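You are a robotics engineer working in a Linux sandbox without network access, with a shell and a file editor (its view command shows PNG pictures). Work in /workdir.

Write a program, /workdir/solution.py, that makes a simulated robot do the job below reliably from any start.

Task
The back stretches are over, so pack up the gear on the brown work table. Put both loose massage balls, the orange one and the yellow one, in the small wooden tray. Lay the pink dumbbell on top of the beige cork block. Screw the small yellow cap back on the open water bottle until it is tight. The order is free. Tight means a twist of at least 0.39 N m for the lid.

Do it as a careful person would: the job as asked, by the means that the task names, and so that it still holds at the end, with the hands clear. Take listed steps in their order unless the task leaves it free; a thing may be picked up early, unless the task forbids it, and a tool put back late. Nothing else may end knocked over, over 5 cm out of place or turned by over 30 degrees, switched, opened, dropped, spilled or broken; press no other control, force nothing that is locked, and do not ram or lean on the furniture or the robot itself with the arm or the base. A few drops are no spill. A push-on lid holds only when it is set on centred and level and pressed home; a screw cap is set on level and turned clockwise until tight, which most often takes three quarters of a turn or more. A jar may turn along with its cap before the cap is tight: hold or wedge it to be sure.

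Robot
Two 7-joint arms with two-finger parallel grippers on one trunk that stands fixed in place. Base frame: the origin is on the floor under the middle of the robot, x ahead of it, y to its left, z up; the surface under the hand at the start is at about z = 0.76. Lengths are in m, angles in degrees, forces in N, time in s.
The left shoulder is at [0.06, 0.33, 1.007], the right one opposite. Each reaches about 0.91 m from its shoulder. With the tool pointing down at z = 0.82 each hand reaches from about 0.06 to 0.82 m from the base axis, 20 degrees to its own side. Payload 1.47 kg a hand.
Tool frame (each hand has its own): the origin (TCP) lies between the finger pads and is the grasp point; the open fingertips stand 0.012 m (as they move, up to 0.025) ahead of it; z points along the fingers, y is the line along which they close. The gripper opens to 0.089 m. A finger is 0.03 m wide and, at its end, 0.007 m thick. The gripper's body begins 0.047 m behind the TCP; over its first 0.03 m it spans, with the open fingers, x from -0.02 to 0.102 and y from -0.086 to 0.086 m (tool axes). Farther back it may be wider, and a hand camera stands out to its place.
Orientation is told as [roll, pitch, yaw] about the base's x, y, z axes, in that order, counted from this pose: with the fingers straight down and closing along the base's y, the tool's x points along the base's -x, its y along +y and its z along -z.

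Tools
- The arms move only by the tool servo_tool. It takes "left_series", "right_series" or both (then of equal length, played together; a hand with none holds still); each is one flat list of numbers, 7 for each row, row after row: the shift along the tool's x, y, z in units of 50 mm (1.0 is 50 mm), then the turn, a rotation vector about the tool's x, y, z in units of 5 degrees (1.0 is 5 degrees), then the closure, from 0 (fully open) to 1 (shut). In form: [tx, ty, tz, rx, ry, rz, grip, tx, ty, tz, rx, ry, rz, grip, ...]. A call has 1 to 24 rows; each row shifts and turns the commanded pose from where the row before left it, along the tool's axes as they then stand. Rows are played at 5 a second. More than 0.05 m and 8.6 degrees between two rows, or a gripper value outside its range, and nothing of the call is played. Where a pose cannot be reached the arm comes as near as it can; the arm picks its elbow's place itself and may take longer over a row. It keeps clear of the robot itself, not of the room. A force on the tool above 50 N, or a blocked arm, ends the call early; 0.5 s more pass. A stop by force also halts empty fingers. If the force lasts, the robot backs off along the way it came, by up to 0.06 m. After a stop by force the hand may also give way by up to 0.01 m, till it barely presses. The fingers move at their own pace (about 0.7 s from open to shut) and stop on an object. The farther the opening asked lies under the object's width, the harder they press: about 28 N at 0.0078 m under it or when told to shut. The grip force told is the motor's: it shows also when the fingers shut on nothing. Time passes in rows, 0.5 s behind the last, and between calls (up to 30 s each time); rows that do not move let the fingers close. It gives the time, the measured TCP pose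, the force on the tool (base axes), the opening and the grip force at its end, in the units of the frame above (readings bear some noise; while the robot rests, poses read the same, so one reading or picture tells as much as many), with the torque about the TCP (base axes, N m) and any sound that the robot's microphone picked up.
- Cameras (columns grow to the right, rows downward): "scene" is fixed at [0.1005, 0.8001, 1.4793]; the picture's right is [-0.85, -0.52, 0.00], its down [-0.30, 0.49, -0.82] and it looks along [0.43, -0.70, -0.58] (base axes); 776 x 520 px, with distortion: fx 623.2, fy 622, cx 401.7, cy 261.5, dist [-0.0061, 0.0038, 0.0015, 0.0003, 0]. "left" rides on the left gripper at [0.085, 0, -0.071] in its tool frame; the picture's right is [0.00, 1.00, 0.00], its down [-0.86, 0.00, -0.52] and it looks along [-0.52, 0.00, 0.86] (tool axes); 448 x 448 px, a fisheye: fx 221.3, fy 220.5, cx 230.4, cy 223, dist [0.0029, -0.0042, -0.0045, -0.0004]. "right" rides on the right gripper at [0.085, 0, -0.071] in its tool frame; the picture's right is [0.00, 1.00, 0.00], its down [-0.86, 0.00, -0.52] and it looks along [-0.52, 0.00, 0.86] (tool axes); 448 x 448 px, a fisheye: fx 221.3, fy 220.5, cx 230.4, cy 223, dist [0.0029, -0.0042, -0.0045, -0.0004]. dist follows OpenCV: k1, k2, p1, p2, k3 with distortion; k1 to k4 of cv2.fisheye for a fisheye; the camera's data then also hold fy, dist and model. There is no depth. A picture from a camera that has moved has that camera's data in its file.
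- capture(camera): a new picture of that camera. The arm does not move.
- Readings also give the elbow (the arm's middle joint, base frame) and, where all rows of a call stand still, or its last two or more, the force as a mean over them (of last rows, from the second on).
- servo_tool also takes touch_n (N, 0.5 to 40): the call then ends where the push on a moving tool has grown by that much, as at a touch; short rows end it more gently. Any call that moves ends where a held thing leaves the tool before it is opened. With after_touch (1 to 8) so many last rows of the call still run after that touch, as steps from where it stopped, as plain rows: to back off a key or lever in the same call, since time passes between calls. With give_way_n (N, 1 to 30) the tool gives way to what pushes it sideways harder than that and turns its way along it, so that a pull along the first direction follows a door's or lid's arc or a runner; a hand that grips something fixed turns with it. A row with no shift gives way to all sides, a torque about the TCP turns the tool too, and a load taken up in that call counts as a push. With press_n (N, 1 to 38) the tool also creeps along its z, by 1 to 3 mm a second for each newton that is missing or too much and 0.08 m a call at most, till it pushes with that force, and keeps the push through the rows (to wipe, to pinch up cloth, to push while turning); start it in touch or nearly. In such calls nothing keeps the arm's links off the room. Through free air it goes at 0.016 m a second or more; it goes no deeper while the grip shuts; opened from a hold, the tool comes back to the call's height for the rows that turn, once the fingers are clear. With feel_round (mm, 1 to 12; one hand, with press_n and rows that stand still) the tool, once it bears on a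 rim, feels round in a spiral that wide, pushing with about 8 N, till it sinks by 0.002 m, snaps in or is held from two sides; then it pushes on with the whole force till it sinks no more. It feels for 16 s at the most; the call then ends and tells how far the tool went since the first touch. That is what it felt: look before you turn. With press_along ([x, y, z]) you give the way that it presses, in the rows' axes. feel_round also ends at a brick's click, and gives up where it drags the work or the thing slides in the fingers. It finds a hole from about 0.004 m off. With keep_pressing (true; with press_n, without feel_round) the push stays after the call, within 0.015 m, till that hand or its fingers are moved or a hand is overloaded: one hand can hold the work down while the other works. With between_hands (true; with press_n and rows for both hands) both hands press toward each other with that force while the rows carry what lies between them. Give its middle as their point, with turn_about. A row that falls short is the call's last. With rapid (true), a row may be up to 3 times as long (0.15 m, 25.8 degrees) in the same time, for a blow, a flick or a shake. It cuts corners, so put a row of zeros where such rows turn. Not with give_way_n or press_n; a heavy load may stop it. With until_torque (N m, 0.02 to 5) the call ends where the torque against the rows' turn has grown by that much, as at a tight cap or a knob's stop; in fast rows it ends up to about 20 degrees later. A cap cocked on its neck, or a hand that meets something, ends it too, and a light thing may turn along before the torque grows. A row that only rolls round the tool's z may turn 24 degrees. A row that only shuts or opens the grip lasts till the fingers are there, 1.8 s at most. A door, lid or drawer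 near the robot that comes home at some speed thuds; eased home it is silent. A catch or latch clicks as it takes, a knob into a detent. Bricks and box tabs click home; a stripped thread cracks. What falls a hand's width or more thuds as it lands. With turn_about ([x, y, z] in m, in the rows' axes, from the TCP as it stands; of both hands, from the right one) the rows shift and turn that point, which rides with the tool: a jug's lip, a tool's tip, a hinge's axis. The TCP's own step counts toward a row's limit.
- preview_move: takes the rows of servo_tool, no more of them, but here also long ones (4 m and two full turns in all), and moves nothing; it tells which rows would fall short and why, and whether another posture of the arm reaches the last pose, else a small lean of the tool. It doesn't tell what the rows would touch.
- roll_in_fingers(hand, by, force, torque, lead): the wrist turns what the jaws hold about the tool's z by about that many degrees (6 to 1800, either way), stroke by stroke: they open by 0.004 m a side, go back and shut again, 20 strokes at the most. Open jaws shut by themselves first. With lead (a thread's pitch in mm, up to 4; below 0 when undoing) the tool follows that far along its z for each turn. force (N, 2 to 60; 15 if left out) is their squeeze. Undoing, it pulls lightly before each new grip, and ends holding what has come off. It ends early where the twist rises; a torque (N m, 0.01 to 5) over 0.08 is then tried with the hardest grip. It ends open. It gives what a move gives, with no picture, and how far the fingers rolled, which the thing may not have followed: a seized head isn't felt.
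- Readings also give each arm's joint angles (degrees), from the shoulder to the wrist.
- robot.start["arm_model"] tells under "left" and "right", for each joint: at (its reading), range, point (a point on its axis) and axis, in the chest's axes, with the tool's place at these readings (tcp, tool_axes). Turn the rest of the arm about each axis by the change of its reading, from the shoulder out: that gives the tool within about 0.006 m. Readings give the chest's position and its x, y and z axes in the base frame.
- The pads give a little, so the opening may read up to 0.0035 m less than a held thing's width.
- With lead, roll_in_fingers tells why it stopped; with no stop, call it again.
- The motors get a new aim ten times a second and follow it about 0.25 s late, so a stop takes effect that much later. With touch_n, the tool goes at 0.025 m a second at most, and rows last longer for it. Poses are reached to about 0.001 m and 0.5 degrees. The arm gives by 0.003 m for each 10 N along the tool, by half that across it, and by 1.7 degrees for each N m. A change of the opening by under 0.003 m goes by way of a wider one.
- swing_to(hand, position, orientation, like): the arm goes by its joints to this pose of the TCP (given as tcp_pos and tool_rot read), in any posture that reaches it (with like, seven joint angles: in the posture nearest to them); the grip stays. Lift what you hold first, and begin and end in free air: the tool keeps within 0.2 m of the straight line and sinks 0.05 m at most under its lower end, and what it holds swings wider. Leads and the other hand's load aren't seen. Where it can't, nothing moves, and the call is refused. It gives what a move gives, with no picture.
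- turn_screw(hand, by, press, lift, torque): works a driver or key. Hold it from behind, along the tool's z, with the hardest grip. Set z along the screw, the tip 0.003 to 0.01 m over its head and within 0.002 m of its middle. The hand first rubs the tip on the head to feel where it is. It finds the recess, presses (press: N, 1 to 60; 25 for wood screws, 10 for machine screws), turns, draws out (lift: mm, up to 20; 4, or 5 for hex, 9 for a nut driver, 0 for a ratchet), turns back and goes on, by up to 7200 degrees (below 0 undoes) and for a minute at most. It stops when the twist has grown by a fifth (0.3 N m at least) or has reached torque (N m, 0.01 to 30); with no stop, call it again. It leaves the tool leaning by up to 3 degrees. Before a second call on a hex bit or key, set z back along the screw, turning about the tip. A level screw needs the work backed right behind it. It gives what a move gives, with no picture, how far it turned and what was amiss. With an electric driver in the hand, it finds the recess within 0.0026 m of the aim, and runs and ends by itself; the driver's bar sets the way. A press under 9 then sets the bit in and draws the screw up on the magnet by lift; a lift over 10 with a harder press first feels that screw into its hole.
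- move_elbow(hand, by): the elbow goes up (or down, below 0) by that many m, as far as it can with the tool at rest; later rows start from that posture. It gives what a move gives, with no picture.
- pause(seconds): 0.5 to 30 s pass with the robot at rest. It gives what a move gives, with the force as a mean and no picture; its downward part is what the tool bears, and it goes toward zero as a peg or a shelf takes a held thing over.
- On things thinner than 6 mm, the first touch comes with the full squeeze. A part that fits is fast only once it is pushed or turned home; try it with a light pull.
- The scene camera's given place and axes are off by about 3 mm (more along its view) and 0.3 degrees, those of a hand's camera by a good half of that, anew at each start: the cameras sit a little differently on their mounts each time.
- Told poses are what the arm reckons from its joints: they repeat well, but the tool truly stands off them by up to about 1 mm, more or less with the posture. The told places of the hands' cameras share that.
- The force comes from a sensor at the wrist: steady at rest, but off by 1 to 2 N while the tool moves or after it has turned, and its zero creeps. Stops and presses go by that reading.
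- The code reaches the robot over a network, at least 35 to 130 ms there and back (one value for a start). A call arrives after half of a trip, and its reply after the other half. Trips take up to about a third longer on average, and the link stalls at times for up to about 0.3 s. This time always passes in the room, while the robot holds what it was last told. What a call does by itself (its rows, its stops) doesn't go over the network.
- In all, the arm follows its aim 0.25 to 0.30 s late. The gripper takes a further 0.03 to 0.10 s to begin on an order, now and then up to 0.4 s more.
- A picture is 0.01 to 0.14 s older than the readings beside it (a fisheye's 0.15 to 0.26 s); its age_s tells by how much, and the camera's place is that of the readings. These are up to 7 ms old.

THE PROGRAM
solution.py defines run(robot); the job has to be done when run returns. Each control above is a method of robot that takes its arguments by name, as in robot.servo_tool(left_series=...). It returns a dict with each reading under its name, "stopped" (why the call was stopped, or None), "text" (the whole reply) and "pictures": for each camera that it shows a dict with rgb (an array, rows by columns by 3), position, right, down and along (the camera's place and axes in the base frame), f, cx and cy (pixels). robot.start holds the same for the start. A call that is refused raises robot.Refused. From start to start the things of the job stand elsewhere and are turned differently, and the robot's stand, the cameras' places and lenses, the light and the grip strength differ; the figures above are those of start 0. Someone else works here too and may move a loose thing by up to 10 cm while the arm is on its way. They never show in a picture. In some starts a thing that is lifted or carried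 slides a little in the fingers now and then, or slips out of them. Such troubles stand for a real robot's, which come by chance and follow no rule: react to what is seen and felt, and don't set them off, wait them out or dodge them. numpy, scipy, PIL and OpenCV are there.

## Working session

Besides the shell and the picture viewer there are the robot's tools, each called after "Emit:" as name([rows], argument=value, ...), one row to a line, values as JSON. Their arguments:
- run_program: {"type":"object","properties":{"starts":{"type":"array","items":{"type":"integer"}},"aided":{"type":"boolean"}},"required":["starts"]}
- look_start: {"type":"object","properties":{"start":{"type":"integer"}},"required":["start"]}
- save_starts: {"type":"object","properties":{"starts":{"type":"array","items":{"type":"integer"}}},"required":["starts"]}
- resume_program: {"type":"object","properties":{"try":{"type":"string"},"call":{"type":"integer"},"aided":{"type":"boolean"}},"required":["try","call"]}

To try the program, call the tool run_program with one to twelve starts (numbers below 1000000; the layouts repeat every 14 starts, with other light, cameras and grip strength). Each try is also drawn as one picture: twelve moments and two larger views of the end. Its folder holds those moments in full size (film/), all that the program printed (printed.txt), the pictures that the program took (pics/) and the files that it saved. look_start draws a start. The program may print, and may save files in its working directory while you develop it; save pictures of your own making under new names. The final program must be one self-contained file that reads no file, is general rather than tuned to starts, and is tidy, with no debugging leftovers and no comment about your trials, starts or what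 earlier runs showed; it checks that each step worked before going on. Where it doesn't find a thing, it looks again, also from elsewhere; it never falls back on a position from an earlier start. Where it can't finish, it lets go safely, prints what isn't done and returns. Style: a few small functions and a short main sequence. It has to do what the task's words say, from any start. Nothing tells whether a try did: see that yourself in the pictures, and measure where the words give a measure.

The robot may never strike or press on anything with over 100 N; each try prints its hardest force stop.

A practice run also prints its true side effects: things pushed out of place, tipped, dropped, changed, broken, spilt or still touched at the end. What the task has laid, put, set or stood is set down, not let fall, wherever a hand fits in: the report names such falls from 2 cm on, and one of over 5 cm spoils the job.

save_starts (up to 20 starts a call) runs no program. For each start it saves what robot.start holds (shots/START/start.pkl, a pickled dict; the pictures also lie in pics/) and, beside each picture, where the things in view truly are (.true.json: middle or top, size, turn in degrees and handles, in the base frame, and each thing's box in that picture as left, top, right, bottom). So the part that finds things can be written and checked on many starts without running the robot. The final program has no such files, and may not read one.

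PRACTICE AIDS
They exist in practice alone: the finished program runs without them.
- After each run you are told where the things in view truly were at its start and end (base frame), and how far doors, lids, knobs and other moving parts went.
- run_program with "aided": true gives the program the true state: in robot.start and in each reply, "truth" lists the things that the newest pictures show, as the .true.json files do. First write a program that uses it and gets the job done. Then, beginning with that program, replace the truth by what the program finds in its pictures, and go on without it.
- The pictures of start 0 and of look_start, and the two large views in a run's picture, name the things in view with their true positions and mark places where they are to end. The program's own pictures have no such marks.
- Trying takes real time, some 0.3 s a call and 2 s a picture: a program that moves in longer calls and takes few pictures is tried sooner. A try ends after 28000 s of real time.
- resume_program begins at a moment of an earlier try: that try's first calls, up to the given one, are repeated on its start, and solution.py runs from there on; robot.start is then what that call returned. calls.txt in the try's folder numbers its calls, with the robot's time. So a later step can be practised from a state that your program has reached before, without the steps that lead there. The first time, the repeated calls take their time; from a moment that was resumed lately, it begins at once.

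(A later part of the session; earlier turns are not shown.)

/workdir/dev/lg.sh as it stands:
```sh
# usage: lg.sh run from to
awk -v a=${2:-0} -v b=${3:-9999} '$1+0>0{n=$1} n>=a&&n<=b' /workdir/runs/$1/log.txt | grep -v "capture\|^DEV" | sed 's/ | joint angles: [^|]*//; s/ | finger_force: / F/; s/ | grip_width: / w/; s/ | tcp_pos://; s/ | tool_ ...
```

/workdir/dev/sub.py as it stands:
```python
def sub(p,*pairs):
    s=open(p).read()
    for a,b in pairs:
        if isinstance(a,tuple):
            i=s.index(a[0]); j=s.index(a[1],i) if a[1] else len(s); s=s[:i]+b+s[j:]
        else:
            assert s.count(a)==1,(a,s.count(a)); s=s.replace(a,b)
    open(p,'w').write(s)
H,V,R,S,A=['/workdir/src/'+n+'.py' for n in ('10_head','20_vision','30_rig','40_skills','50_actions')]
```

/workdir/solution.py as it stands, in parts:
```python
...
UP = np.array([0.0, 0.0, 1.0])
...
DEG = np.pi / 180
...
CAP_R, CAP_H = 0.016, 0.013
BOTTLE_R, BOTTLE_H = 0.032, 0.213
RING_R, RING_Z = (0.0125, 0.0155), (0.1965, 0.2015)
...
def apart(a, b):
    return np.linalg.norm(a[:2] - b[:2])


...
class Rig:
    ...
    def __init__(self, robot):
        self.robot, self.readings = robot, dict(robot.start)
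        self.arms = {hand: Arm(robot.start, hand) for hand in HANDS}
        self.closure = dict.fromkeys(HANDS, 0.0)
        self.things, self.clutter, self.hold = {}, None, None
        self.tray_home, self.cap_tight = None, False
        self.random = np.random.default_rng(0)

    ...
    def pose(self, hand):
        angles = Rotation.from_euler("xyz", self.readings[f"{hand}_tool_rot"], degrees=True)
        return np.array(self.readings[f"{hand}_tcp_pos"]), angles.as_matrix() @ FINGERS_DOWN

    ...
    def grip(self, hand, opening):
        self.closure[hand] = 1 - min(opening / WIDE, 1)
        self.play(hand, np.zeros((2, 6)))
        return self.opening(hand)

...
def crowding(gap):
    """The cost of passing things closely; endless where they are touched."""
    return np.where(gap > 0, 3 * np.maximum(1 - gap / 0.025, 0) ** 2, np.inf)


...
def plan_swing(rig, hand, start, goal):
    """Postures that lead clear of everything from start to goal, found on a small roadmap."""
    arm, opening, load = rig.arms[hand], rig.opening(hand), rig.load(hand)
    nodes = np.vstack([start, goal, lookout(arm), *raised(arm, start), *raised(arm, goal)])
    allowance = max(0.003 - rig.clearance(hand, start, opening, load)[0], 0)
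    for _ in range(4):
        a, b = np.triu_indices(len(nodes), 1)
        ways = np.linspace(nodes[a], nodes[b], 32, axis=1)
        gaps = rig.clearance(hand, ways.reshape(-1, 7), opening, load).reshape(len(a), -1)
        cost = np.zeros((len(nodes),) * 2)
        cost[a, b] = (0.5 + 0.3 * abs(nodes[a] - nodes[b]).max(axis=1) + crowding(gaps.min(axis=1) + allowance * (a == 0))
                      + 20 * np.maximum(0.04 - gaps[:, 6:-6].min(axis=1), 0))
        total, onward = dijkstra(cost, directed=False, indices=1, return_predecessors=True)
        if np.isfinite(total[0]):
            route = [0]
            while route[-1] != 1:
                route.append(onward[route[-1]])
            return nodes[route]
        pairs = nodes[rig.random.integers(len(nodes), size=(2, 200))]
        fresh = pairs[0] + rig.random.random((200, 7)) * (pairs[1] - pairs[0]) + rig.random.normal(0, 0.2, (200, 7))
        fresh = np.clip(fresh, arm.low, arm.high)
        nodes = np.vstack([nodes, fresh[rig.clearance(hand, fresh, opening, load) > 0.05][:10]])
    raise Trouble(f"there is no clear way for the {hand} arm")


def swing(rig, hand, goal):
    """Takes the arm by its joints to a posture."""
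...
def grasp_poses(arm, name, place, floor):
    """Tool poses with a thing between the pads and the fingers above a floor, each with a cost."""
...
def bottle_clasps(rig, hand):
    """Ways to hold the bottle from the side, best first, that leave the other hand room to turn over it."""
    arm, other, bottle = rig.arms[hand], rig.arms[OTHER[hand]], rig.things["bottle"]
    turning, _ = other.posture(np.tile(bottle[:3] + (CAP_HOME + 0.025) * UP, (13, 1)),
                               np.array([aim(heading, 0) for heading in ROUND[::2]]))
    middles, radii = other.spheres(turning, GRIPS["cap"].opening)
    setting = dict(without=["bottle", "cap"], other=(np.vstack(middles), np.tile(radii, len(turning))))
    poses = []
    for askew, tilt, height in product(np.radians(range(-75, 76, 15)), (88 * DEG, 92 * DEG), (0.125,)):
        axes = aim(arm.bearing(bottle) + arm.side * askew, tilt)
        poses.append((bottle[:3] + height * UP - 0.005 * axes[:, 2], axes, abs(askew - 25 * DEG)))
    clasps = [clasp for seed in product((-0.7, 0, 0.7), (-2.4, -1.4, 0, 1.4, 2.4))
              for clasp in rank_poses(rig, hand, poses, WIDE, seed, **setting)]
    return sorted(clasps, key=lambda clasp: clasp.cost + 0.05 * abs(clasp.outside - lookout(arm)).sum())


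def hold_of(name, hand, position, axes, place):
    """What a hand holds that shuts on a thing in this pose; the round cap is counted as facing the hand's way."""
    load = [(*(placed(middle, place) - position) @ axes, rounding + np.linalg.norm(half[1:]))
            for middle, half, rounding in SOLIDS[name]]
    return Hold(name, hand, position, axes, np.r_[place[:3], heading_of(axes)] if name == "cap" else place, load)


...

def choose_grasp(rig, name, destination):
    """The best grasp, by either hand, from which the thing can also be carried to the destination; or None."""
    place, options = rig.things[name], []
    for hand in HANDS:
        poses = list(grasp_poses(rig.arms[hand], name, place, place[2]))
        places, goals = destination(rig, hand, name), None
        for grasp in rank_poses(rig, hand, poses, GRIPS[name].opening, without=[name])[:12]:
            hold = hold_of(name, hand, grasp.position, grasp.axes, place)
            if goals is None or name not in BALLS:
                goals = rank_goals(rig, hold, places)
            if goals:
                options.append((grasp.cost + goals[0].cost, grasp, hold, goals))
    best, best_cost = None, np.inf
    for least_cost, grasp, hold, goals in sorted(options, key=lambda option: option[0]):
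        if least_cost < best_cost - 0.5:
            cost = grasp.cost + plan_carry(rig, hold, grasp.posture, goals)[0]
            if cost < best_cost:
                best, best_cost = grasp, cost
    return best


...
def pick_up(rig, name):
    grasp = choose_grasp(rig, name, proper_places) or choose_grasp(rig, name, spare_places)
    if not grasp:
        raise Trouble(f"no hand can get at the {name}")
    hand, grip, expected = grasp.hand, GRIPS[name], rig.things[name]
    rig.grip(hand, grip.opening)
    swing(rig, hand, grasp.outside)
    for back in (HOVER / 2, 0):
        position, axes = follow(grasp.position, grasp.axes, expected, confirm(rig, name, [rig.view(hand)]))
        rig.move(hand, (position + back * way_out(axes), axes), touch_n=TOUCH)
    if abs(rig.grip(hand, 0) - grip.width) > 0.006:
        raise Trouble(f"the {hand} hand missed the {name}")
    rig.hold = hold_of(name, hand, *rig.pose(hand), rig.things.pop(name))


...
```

```bash
cd /workdir && grep -n "PRINT\|GAP" runs/023_start22/log.txt | cut -c1-150; grep -n "PRINT\|GAP" runs/023_start17/log.txt | cut -c1-150; sh dev/lg.sh 023_start3 60 130 | cut -c1-200; cat dev/pics.py
```

```text
59:PRINT INJECT yellow ball 4 14 [ 0.7897 -0.1142  0.8498]
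60:PRINT Looking again, since the right hand did not arrive: the held thing left the tool.
130:PRINT INJECT cap 15 19 [0.4046 0.0223 1.0402]
131:PRINT Looking again, since the left hand did not arrive: the held thing left the tool.
188:GAP 11.8 [ -2.   3. 212.]
191:GAP 12.0 [  4.   2. 212.]
199:GAP 12.0 [  0.   1. 212.]
202:GAP 12.8 [ -2.  -5. 213.]
210:GAP 12.2 [  0.   1. 212.]
213:GAP 12.6 [ -1.  -5. 213.]
221:GAP 12.0 [ -1.   1. 213.]
224:GAP 13.0 [ -2.  -5. 213.]
226:PRINT Looking again, since the cap does not go over the neck.
265:GAP 11.6 [  1.   0. 213.]
268:GAP 12.2 [  0.  -6. 213.]
276:GAP 11.6 [  2.  -2. 213.]
279:GAP 12.2 [  0.  -8. 212.]
287:GAP 11.6 [  1.  -1. 213.]
290:GAP 11.8 [  7.  -2. 213.]
298:GAP 11.4 [  1.  -2. 212.]
301:GAP 11.6 [  7.   3. 212.]
303:PRINT Looking again, since the cap does not go over the neck.
341:GAP 11.6 [  1.  -1. 212.]
344:GAP 12.0 [  8.  -1. 212.]
352:GAP 11.4 [  0.  -2. 212.]
355:GAP 11.8 [  7.   1. 212.]
57:PRINT INJECT yellow ball 6 12 [ 0.6954 -0.2314  0.8582]
58:PRINT Looking again, since the right hand did not arrive: the held thing left the tool.
122:PRINT INJECT cap 12 20 [ 0.5751 -0.0242  1.0401]
123:PRINT Looking again, since the left hand did not arrive: the held thing left the tool.
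183:GAP 11.2 [ -2.  -5. 206.]
186:GAP 11.4 [ -2.  -1. 205.]
194:GAP 10.8 [ -3.  -8. 206.]
197:GAP 10.6 [ -1.   0. 204.]
205:GAP 10.8 [ -4. -10. 206.]
208:GAP 10.4 [ -9.  -9. 206.]
216:GAP 11.2 [ -5.  -9. 206.]
219:GAP 8.0 [-12. -17. 203.]
221:PRINT Looking again, since the cap does not go over the neck.
263:GAP 11.2 [ -3.  -8. 206.]
266:GAP 11.2 [  2.  -1. 204.]
274:GAP 11.2 [ -3.  -7. 206.]
277:GAP 11.2 [  1.   1. 205.]
285:GAP 11.2 [ -2.  -7. 206.]
288:GAP 11.0 [  1.  -1. 204.]
296:GAP 11.2 [ -3.  -9. 206.]
299:GAP 10.0 [ -6.  -8. 207.]
301:PRINT Looking again, since the left hand did not arrive: it fell short.
343:GAP 11.2 [ -3. -10. 206.]
346:GAP 9.2 [ -9. -14. 206.]
348:PRINT Looking again, since the left hand did not arrive: it fell short.
393:PRINT INJECT dumbbell 5 24 [0.7681 0.2285 0.8666]
394:PRINT Looking again, since the left hand did not arrive: the held thing left the tool.
62 swing_to right 0 @92.5 [0.4203,-0.3997,1.16] [0.1,25.9,-168.4] f [0.1,0.1,0.1] t [0.0,0.02,-0.01] w0.008 F0.0
 FIND orange ball [ 0.8079 -0.0835 0.766 -0.8142] 1.44 err [0.9 0.5 0.5] -0.0
 FIND yellow ball [ 0.4654 -0.3515 0.76 0. ] 0.84 err [0.4 3.5 0.5] 0.0
 FIND dumbbell [0.8322 0.2336 0.76 2.3508] 1.33 err [0.2 1.6 0. ] -0.3
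 FIND cap [ 0.5203 -0.2168 0.76 0. ] 1.35 err [0.3 3.2 0. ] -0.0
 FIND bottle [0.6011 0.0754 0.76 0. ] 0.82 err [0.1 3.4 0. ] -0.0
 FIND block [0.4174 0.2216 0.76 1.5325] 1.49 err [-0.6 4.6 0. ] -0.2
 FIND tray [ 0.7768 -0.1061 0.76 0.7422] 1.42 err [0.8 0.9 0. ] -0.5
67 sv right 2 @104.2 [0.4203,-0.3997,1.16] [0.1,25.9,-168.4] f [0.1,-0.1,0.2] t [0.02,0.03,-0.01] w0.0887 F0.0
68 swing_to right 0 @106.7 [0.4724,-0.3443,0.8656] [0.0,-15.1,-135.1] f [0.0,-0.2,0.2] t [0.03,-0.01,-0.01] w0.0887 F0.1
 FIT yellow ball [ 0.4652 -0.3542 0.76 0. ] 0.88 err [0.2 0.8 0.5] 0.0
71 sv right {'touch_n': 4} 2 @110.1 [0.4701,-0.3489,0.8399] [0.2,-15.1,-135.1] f [0.1,0.7,1.5] t [-0.05,0.0,0.01] w0.0892 F0.3| row 2 (right hand): TOUCH
PRINT Looking again,since the right hand did not arrive: row 2 (right hand): TOUCH
77 swing_to left 0 @115.8 [0.4201,0.3998,1.1598] [0.1,25.6,168.5] f [-0.2,0.1,0.0] t [-0.01,-0.03,-0.04] w0.0887 F0.0
78 swing_to right 0 @117.6 [0.4192,-0.4003,1.1598] [0.0,26.0,-168.8] f [0.3,0.1,0.1] t [-0.01,0.05,-0.01] w0.0887 F0.0
79 swing_to left 0 @120.3 [0.6797,0.221,1.1611] [0.0,40.3,-179.8] f [-0.3,0.0,-0.4] t [0.0,-0.07,-0.02] w0.0887 F0.0
82 swing_to left 0 @124.2 [0.4196,0.4,1.1599] [0.0,25.9,168.8] f [-0.4,0.3,0.1] t [-0.03,-0.06,-0.04] w0.0887 F0.0
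85 swing_to right 0 @127.5 [0.68,-0.2204,1.1604] [-0.1,40.0,179.8] f [0.1,0.2,0.3] t [-0.01,0.05,-0.02] w0.0887 F0.2
88 swing_to right 0 @130.8 [0.4193,-0.4003,1.1601] [0.0,25.7,-168.9] f [0.4,0.1,0.2] t [-0.01,0.06,0.0] w0.0887 F0.1
 FIND orange ball [ 0.8071 -0.0815 0.766 -0.8142] 1.42 err [0.1 2.5 0.5] -0.0
 FIND yellow ball [ 0.4657 -0.3536 0.76 0. ] 1.47 err [0.7 1.4 0.5] 0.0
 FIND dumbbell [0.8321 0.2338 0.76 2.35 ] 1.37 err [0.1 1.8 0. ] -0.4
 FIND cap [ 0.5209 -0.2187 0.76 0. ] 1.38 err [0.9 1.3 0. ] -0.0
 FIND bottle [0.6012 0.0752 0.76 0. ] 0.83 err [0.2 3.2 0. ] -0.0
 FIND block [0.4176 0.2214 0.76 1.5361] 1.52 err [-0.4 4.4 0. ] 0.0
 FIND tray [ 0.7758 -0.1045 0.76 0.7559] 1.45 err [-0.2 2.5 0. ] 0.3
93 sv right 2 @142.2 [0.4194,-0.4002,1.1601] [0.0,25.9,-168.4] f [0.2,0.2,0.3] t [-0.03,0.06,-0.01] w0.0887 F0.1
94 swing_to right 0 @144.0 [0.4722,-0.3465,0.865] [0.0,-14.9,-134.8] f [0.3,-0.1,0.5] t [0.02,0.03,0.0] w0.0887 F0.0
 FIT yellow ball [ 0.4651 -0.3542 0.76 0. ] 0.88 err [0.1 0.8 0.5] 0.0
97 sv right {'touch_n': 4} 2 @147.3 [0.4711,-0.3495,0.8396] [0.0,-15.2,-134.9] f [-0.1,0.4,1.0] t [-0.03,0.03,-0.02] w0.0887 F0.5| row 2 (right hand): TOUCH
PRINT Looking again,since the right hand did not arrive: row 2 (right hand): TOUCH
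103 swing_to left 0 @152.2 [0.4196,0.4001,1.1601] [0.0,25.9,168.8] f [-0.2,0.3,-0.2] t [-0.05,-0.03,-0.04] w0.0887 F0.0
104 swing_to right 0 @154.8 [0.4207,-0.3999,1.1602] [-0.1,25.6,-168.7] f [0.3,0.1,0.0] t [-0.01,0.04,0.0] w0.0887 F0.1
105 swing_to left 0 @156.7 [0.6806,0.2188,1.1598] [0.0,39.9,-180.0] f [-0.1,-0.7,-0.1] t [0.04,-0.03,0.01] w0.0887 F0.1
108 swing_to left 0 @160.1 [0.4196,0.3999,1.1599] [0.0,25.9,168.4] f [-0.3,-0.1,-0.2] t [0.02,-0.05,-0.01] w0.0887 F0.0
111 swing_to right 0 @164.0 [0.6795,-0.2211,1.1599] [-0.1,39.9,-179.9] f [0.1,0.1,0.2] t [0.0,0.05,-0.02] w0.0887 F0.1
114 swing_to right 0 @167.9 [0.4204,-0.3995,1.1603] [-0.1,25.8,-168.5] f [0.2,0.1,0.2] t [-0.02,0.05,-0.02] w0.0887 F0.2
 FIND orange ball [ 0.809 -0.0827 0.76 0. ] 1.42 err [ 2. 1.3 -5.5] 0.0
 FIND yellow ball [ 0.4659 -0.3534 0.76 0. ] 1.46 err [0.9 1.6 0.5] 0.0
 FIND dumbbell [0.8318 0.234 0.76 2.3493] 1.37 err [-0.2 2. 0. ] -0.4
 FIND cap [ 0.5208 -0.2187 0.76 0. ] 1.38 err [0.8 1.3 0. ] -0.0
 FIND bottle [0.6013 0.0753 0.76 0. ] 0.83 err [0.3 3.3 0. ] -0.0
 FIND block [0.4174 0.2215 0.76 1.5366] 1.51 err [-0.6 4.5 0. ] 0.0
 FIND tray [ 0.7763 -0.1044 0.76 0.7585] 1.46 err [0.3 2.6 0. ] 0.5
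119 sv right 2 @180.7 [0.4204,-0.3995,1.1603] [-0.1,25.8,-168.5] f [0.2,0.4,0.4] t [-0.05,0.07,-0.03] w0.0887 F0.0
120 swing_to right 0 @182.4 [0.4746,-0.3454,0.8655] [-0.1,-15.3,-135.1] f [0.2,0.3,0.5] t [-0.03,0.01,0.0] w0.0887 F0.1
 FIT yellow ball [ 0.4654 -0.354 0.76 0. ] 0.88 err [0.4 1. 0.5] 0.0
123 sv right {'touch_n': 4} 2 @185.8 [0.4706,-0.3496,0.8395] [0.1,-14.9,-135.1] f [0.4,0.4,0.6] t [-0.06,0.0,0.02] w0.0887 F0.3| row 2 (right hand): TOUCH
PRINT Looking again,since the right hand did not arrive: row 2 (right hand): TOUCH
129 swing_to left 0 @190.7 [0.4196,0.3999,1.1599] [0.0,25.9,168.4] f [-0.2,0.3,-0.4] t [-0.03,-0.04,-0.05] w0.0887 F0.1
130 swing_to right 0 @192.7 [0.4204,-0.3998,1.1601] [-0.2,25.8,-168.9] f [0.3,0.1,0.0] t [-0.02,0.04,-0.01] w0.0887 F0.1
# usage: pics.py run n n n ...
import pickle,cv2,numpy as np,sys
ims=[]
for a in sys.argv[1:]:
    if not a.isdigit(): run=a; continue
    o=pickle.load(open(f'runs/{run}/p{int(a):03d}.pkl','rb'))
    for k,c in o['pictures'].items():
        im=cv2.resize(c['rgb'],(448,448)); cv2.putText(im,f'{run} {a} {k}',(5,20),0,.5,(255,255,0),1); ims.append(im)
while len(ims)%3: ims.append(ims[0]*0)
cv2.imwrite('dev/m.png',np.vstack([np.hstack(ims[i:i+3]) for i in range(0,len(ims),3)])[...,::-1])
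```

```bash
cd /workdir && for r in 22 17 30 11 26; do echo $r; awk '/capture/{c=$1" "$3} /FIT cap/{print c, $0} /PRINT/{print}' runs/023_start$r/log.txt | cut -c1-110 | head -12; done; ls runs/023_start3/p07* runs/023_start3/p069*
```

```text
22
PRINT INJECT yellow ball 4 14 [ 0.7897 -0.1142  0.8498]
PRINT Looking again, since the right hand did not arrive: the held thing left the tool.
95 left   FIT cap [ 0.5209 -0.2192  0.76    0.    ] 0.88 err [0.9 0.8 0. ] -0.0
98 left   FIT cap [ 0.5212 -0.2195  0.76    0.    ] 0.87 err [1.2 0.5 0. ] -0.0
PRINT INJECT cap 15 19 [0.4046 0.0223 1.0402]
PRINT Looking again, since the left hand did not arrive: the held thing left the tool.
128 left   FIT cap [ 0.4791 -0.0131  0.76    0.    ] 0.86 err [0.1 1.9 0. ] 0.0
131 left   FIT cap [ 0.479  -0.0132  0.76    0.    ] 0.78 err [0.  1.8 0. ] 0.0
148 left   FIT cap [0.4055 0.0175 1.0115 1.8334] 0.79 err [ 0.5 -3.5 -0.5] -0.0
158 left   FIT cap [0.4037 0.0191 1.0095 1.8337] 0.77 err [-0.3 -0.9  0.5] -0.0
168 left   FIT cap [0.4017 0.0202 1.0052 1.8345] 0.75 err [-0.3  0.2  1.2] -0.0
178 left   FIT cap [0.3997 0.0205 1.0001 1.8348] 0.75 err [-0.3 -0.5  1.1] -0.0
17
PRINT INJECT yellow ball 6 12 [ 0.6954 -0.2314  0.8582]
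PRINT Looking again, since the right hand did not arrive: the held thing left the tool.
91 left   FIT cap [ 0.5205 -0.2198  0.76    0.    ] 0.9 err [0.5 0.2 0. ] -0.0
94 left   FIT cap [ 0.5206 -0.2204  0.76    0.    ] 0.9 err [ 0.6 -0.4  0. ] -0.0
PRINT INJECT cap 12 20 [ 0.5751 -0.0242  1.0401]
PRINT Looking again, since the left hand did not arrive: the held thing left the tool.
125 left   FIT cap [ 0.5345 -0.0712  0.76    0.    ] 0.74 err [-3.5  3.8  6. ] 0.0
128 left   FIT cap [ 0.5343 -0.0705  0.76    0.    ] 0.76 err [-3.7  4.5  6. ] 0.0
145 left   FIT cap [ 0.5989  0.0697  1.0112 -1.9792] 0.67 err [ 2.9  5.7 11.2] -0.0
155 left   FIT cap [ 0.597   0.0693  1.0029 -1.9792] 0.67 err [3.  8.3 7.9] -0.0
165 left   FIT cap [ 0.5963  0.0704  0.9972 -1.9756] 0.67 err [3.3 8.4 8.2] -0.0
175 left   FIT cap [ 0.5976  0.0758  0.99   -1.9771] 0.66 err [3.6 9.8 6. ] -0.0
30
PRINT INJECT yellow ball 8 16 [ 0.6643 -0.1976  0.8581]
PRINT Looking again, since the right hand did not arrive: the held thing left the tool.
91 right   FIT cap [ 0.522  -0.2197  0.76    0.    ] 0.89 err [2.  0.3 0. ] -0.0
94 right   FIT cap [ 0.5224 -0.2195  0.76    0.    ] 0.89 err [2.4 0.5 0. ] -0.0
PRINT INJECT cap 13 20 [ 0.4288 -0.1397  1.0381]
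PRINT Looking again, since the right hand did not arrive: the held thing left the tool.
124 right   FIT cap [ 0.448  -0.1558  0.76    0.    ] 0.89 err [ 1.  -2.8  0. ] -0.0
127 right   FIT cap [ 0.4495 -0.1563  0.76    0.    ] 0.87 err [ 2.5 -3.3  0. ] -0.0
144 right   FIT cap [ 0.4015 -0.1211  1.011  -1.4441] 0.53 err [ 0.5 -6.1 -0. ] -0.0
PRINT INJECT dumbbell 11 11 [0.5777 0.179  0.9112]
PRINT Looking again, since the left hand did not arrive: the held thing left the tool.
PRINT The gear is packed up.
11
PRINT INJECT yellow ball 10 16 [ 0.6363 -0.209   0.8914]
PRINT Looking again, since the right hand did not arrive: the held thing left the tool.
202 right   FIT cap [ 0.5229 -0.2208  0.76    0.    ] 0.89 err [ 2.9 -0.8  0. ] -0.0
205 right   FIT cap [ 0.5229 -0.2208  0.76    0.    ] 0.89 err [ 2.9 -0.8  0. ] -0.0
PRINT INJECT cap 13 19 [ 0.5815 -0.3223  1.0374]
PRINT Looking again, since the right hand did not arrive: the held thing left the tool.
235 right   FIT cap [ 0.4849 -0.1609  0.76    0.    ] 0.88 err [-0.1 -2.9  0. ] 0.0
238 right   FIT cap [ 0.485  -0.1608  0.76    0.    ] 0.86 err [-0.  -2.8  0. ] 0.0
256 right   FIT cap [ 0.5956 -0.3387  1.0114  1.7227] 0.79 err [ 1.6  1.3 -0.6] 0.0
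266 right   FIT cap [ 0.5945 -0.3408  1.007   1.7227] 0.77 err [ 1.5  1.2 -1. ] 0.0
276 right   FIT cap [ 0.5939 -0.3402  1.0027  1.7192] 0.77 err [ 1.9  0.8 -0.3] 0.0
286 right   FIT cap [ 0.5921 -0.3406  0.9982  1.7191] 0.77 err [1.1 1.4 0.2] 0.0
26
59 right   FIT cap [ 0.5219 -0.2198  0.76    0.    ] 0.87 err [1.9 0.2 0. ] -0.0
62 right   FIT cap [ 0.521  -0.2197  0.76    0.    ] 0.87 err [1.  0.3 0. ] -0.0
PRINT INJECT cap 19 19 [ 0.4651 -0.1333  1.0405]
PRINT Looking again, since the right hand did not arrive: the held thing left the tool.
91 right   FIT cap [ 0.5594 -0.1088  0.76    0.    ] 0.85 err [-0.6  0.2  0. ] 0.0
94 right   FIT cap [ 0.5586 -0.1091  0.76    0.    ] 0.85 err [-1.4 -0.1  0. ] 0.0
111 right   FIT cap [ 0.4643 -0.1379  1.0114  1.757 ] 0.8 err [ 1.3 -1.9 -0.6] 0.0
121 right   FIT cap [ 0.464  -0.1407  1.007   1.7568] 0.8 err [ 1.  -2.7 -1. ] 0.0
131 right   FIT cap [ 0.4627 -0.1411  1.0026  1.7575] 0.79 err [ 0.7 -2.1 -1.4] 0.0
141 right   FIT cap [ 0.4609 -0.142   0.9982  1.757 ] 0.77 err [ 0.9 -3.  -0.8] 0.0
PRINT Looking again, since the cap does not go over the neck.
181 right   FIT cap [ 0.4646 -0.1365  1.0122  1.7595] 0.79 err [ 0.6 -2.5 -0.8] 0.0
runs/023_start3/p070.pkl
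runs/023_start3/p074.pkl
runs/023_start3/p076.pklls: cannot access 'runs/023_start3/p069*': No such file or directory
```

```bash
cd /workdir && python3 dev/pics.py 023_start22 95 128 023_start17 125 023_start30 124 023_start26 91 023_start3 70
```

```text
(no output)
```

View /workdir/dev/m.png

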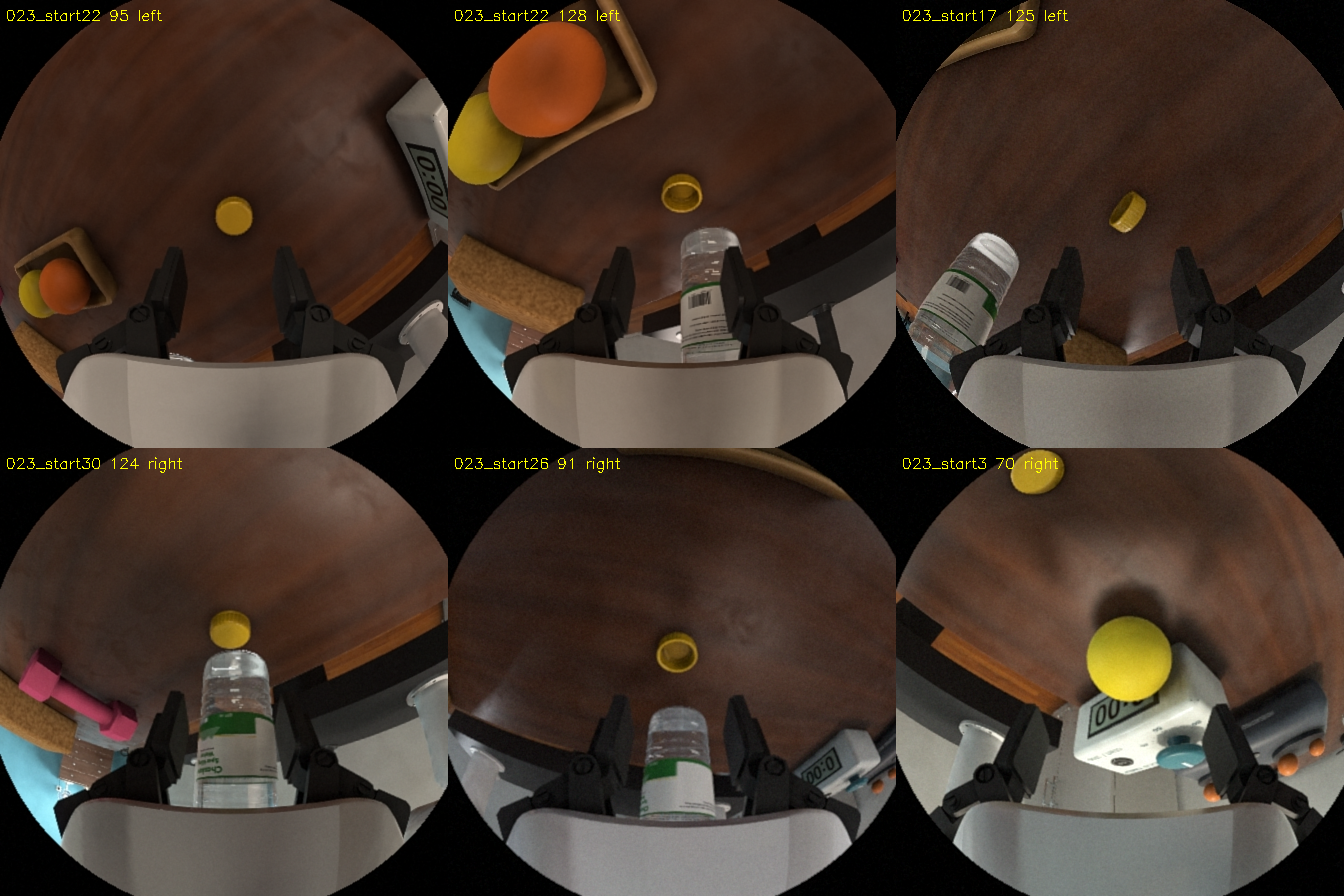

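```bash
cd /workdir && cat > dev/e.py <<'EOF'
exec(open('dev/sub.py').read())
sub(R,("self.tray_home, self.cap_tight = None, False","self.tray_home, self.cap_tight, self.failed_grasps = None, False, []"),
("""        cost[a, b] = (0.5 + 0.3 * abs(nodes[a] - nodes[b]).max(axis=1) + crowding(gaps.min(axis=1) + allowance * (a == 0))
                      + 20 * np.maximum(0.04 - gaps[:, 6:-6].min(axis=1), 0))""",
"""        cost[a, b] = (0.5 + 0.3 * abs(nodes[a] - nodes[b]).max(axis=1)
                      + crowding(gaps.min(axis=1) + allowance * (a == 0))
                      + 20 * np.maximum(0.04 - gaps[:, 6:-6].min(axis=1), 0))"""))
sub(S,("for askew, tilt, height in product(np.radians(range(-75, 76, 15)), (88 * DEG, 92 * DEG), (0.125,)):","for askew, tilt in product(np.radians(range(-75, 76, 15)), (88 * DEG, 92 * DEG)):"),
("bottle[:3] + height * UP - 0.005","bottle[:3] + CLASP_Z * UP - 0.005"),
("        poses = list(grasp_poses(rig.arms[hand], name, place, place[2]))\n",
"""        poses = [(position, axes, cost + 4 * likeness_to_failed(rig, position, axes))
                 for position, axes, cost in grasp_poses(rig.arms[hand], name, place, place[2])]
"""),
("def choose_grasp(",'''def likeness_to_failed(rig, position, axes):
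    """How nearly a tool pose repeats grasps that have failed."""
    return sum(np.prod((axes * failed.axes).sum(axis=0)[1:]) ** 8
               for failed in rig.failed_grasps if apart(position, failed.position) < 0.02)


def choose_grasp('''))
sub(H,("BOTTLE_R, BOTTLE_H = 0.032, 0.213","BOTTLE_R, CLASP_Z = 0.032, 0.125"))
sub(A,("    rig.grip(hand, grip.opening)\n    swing(rig, hand, grasp.outside)\n","    rig.failed_grasps.append(grasp)\n    rig.grip(hand, grip.opening)\n    swing(rig, hand, grasp.outside)\n"),
("    rig.hold = hold_of(name, hand, *rig.pose(hand), rig.things.pop(name))\n","    rig.failed_grasps.pop()\n    rig.hold = hold_of(name, hand, *rig.pose(hand), rig.things.pop(name))\n"))
EOF
python3 dev/e.py; grep -n BOTTLE_H src/*; cat src/*.py > solution.py; awk 'length>120' solution.py; python3 -m pyflakes solution.py 2>&1 | head; python3 -c "import solution"
```

```text
python3.13: No module named pyflakes
```

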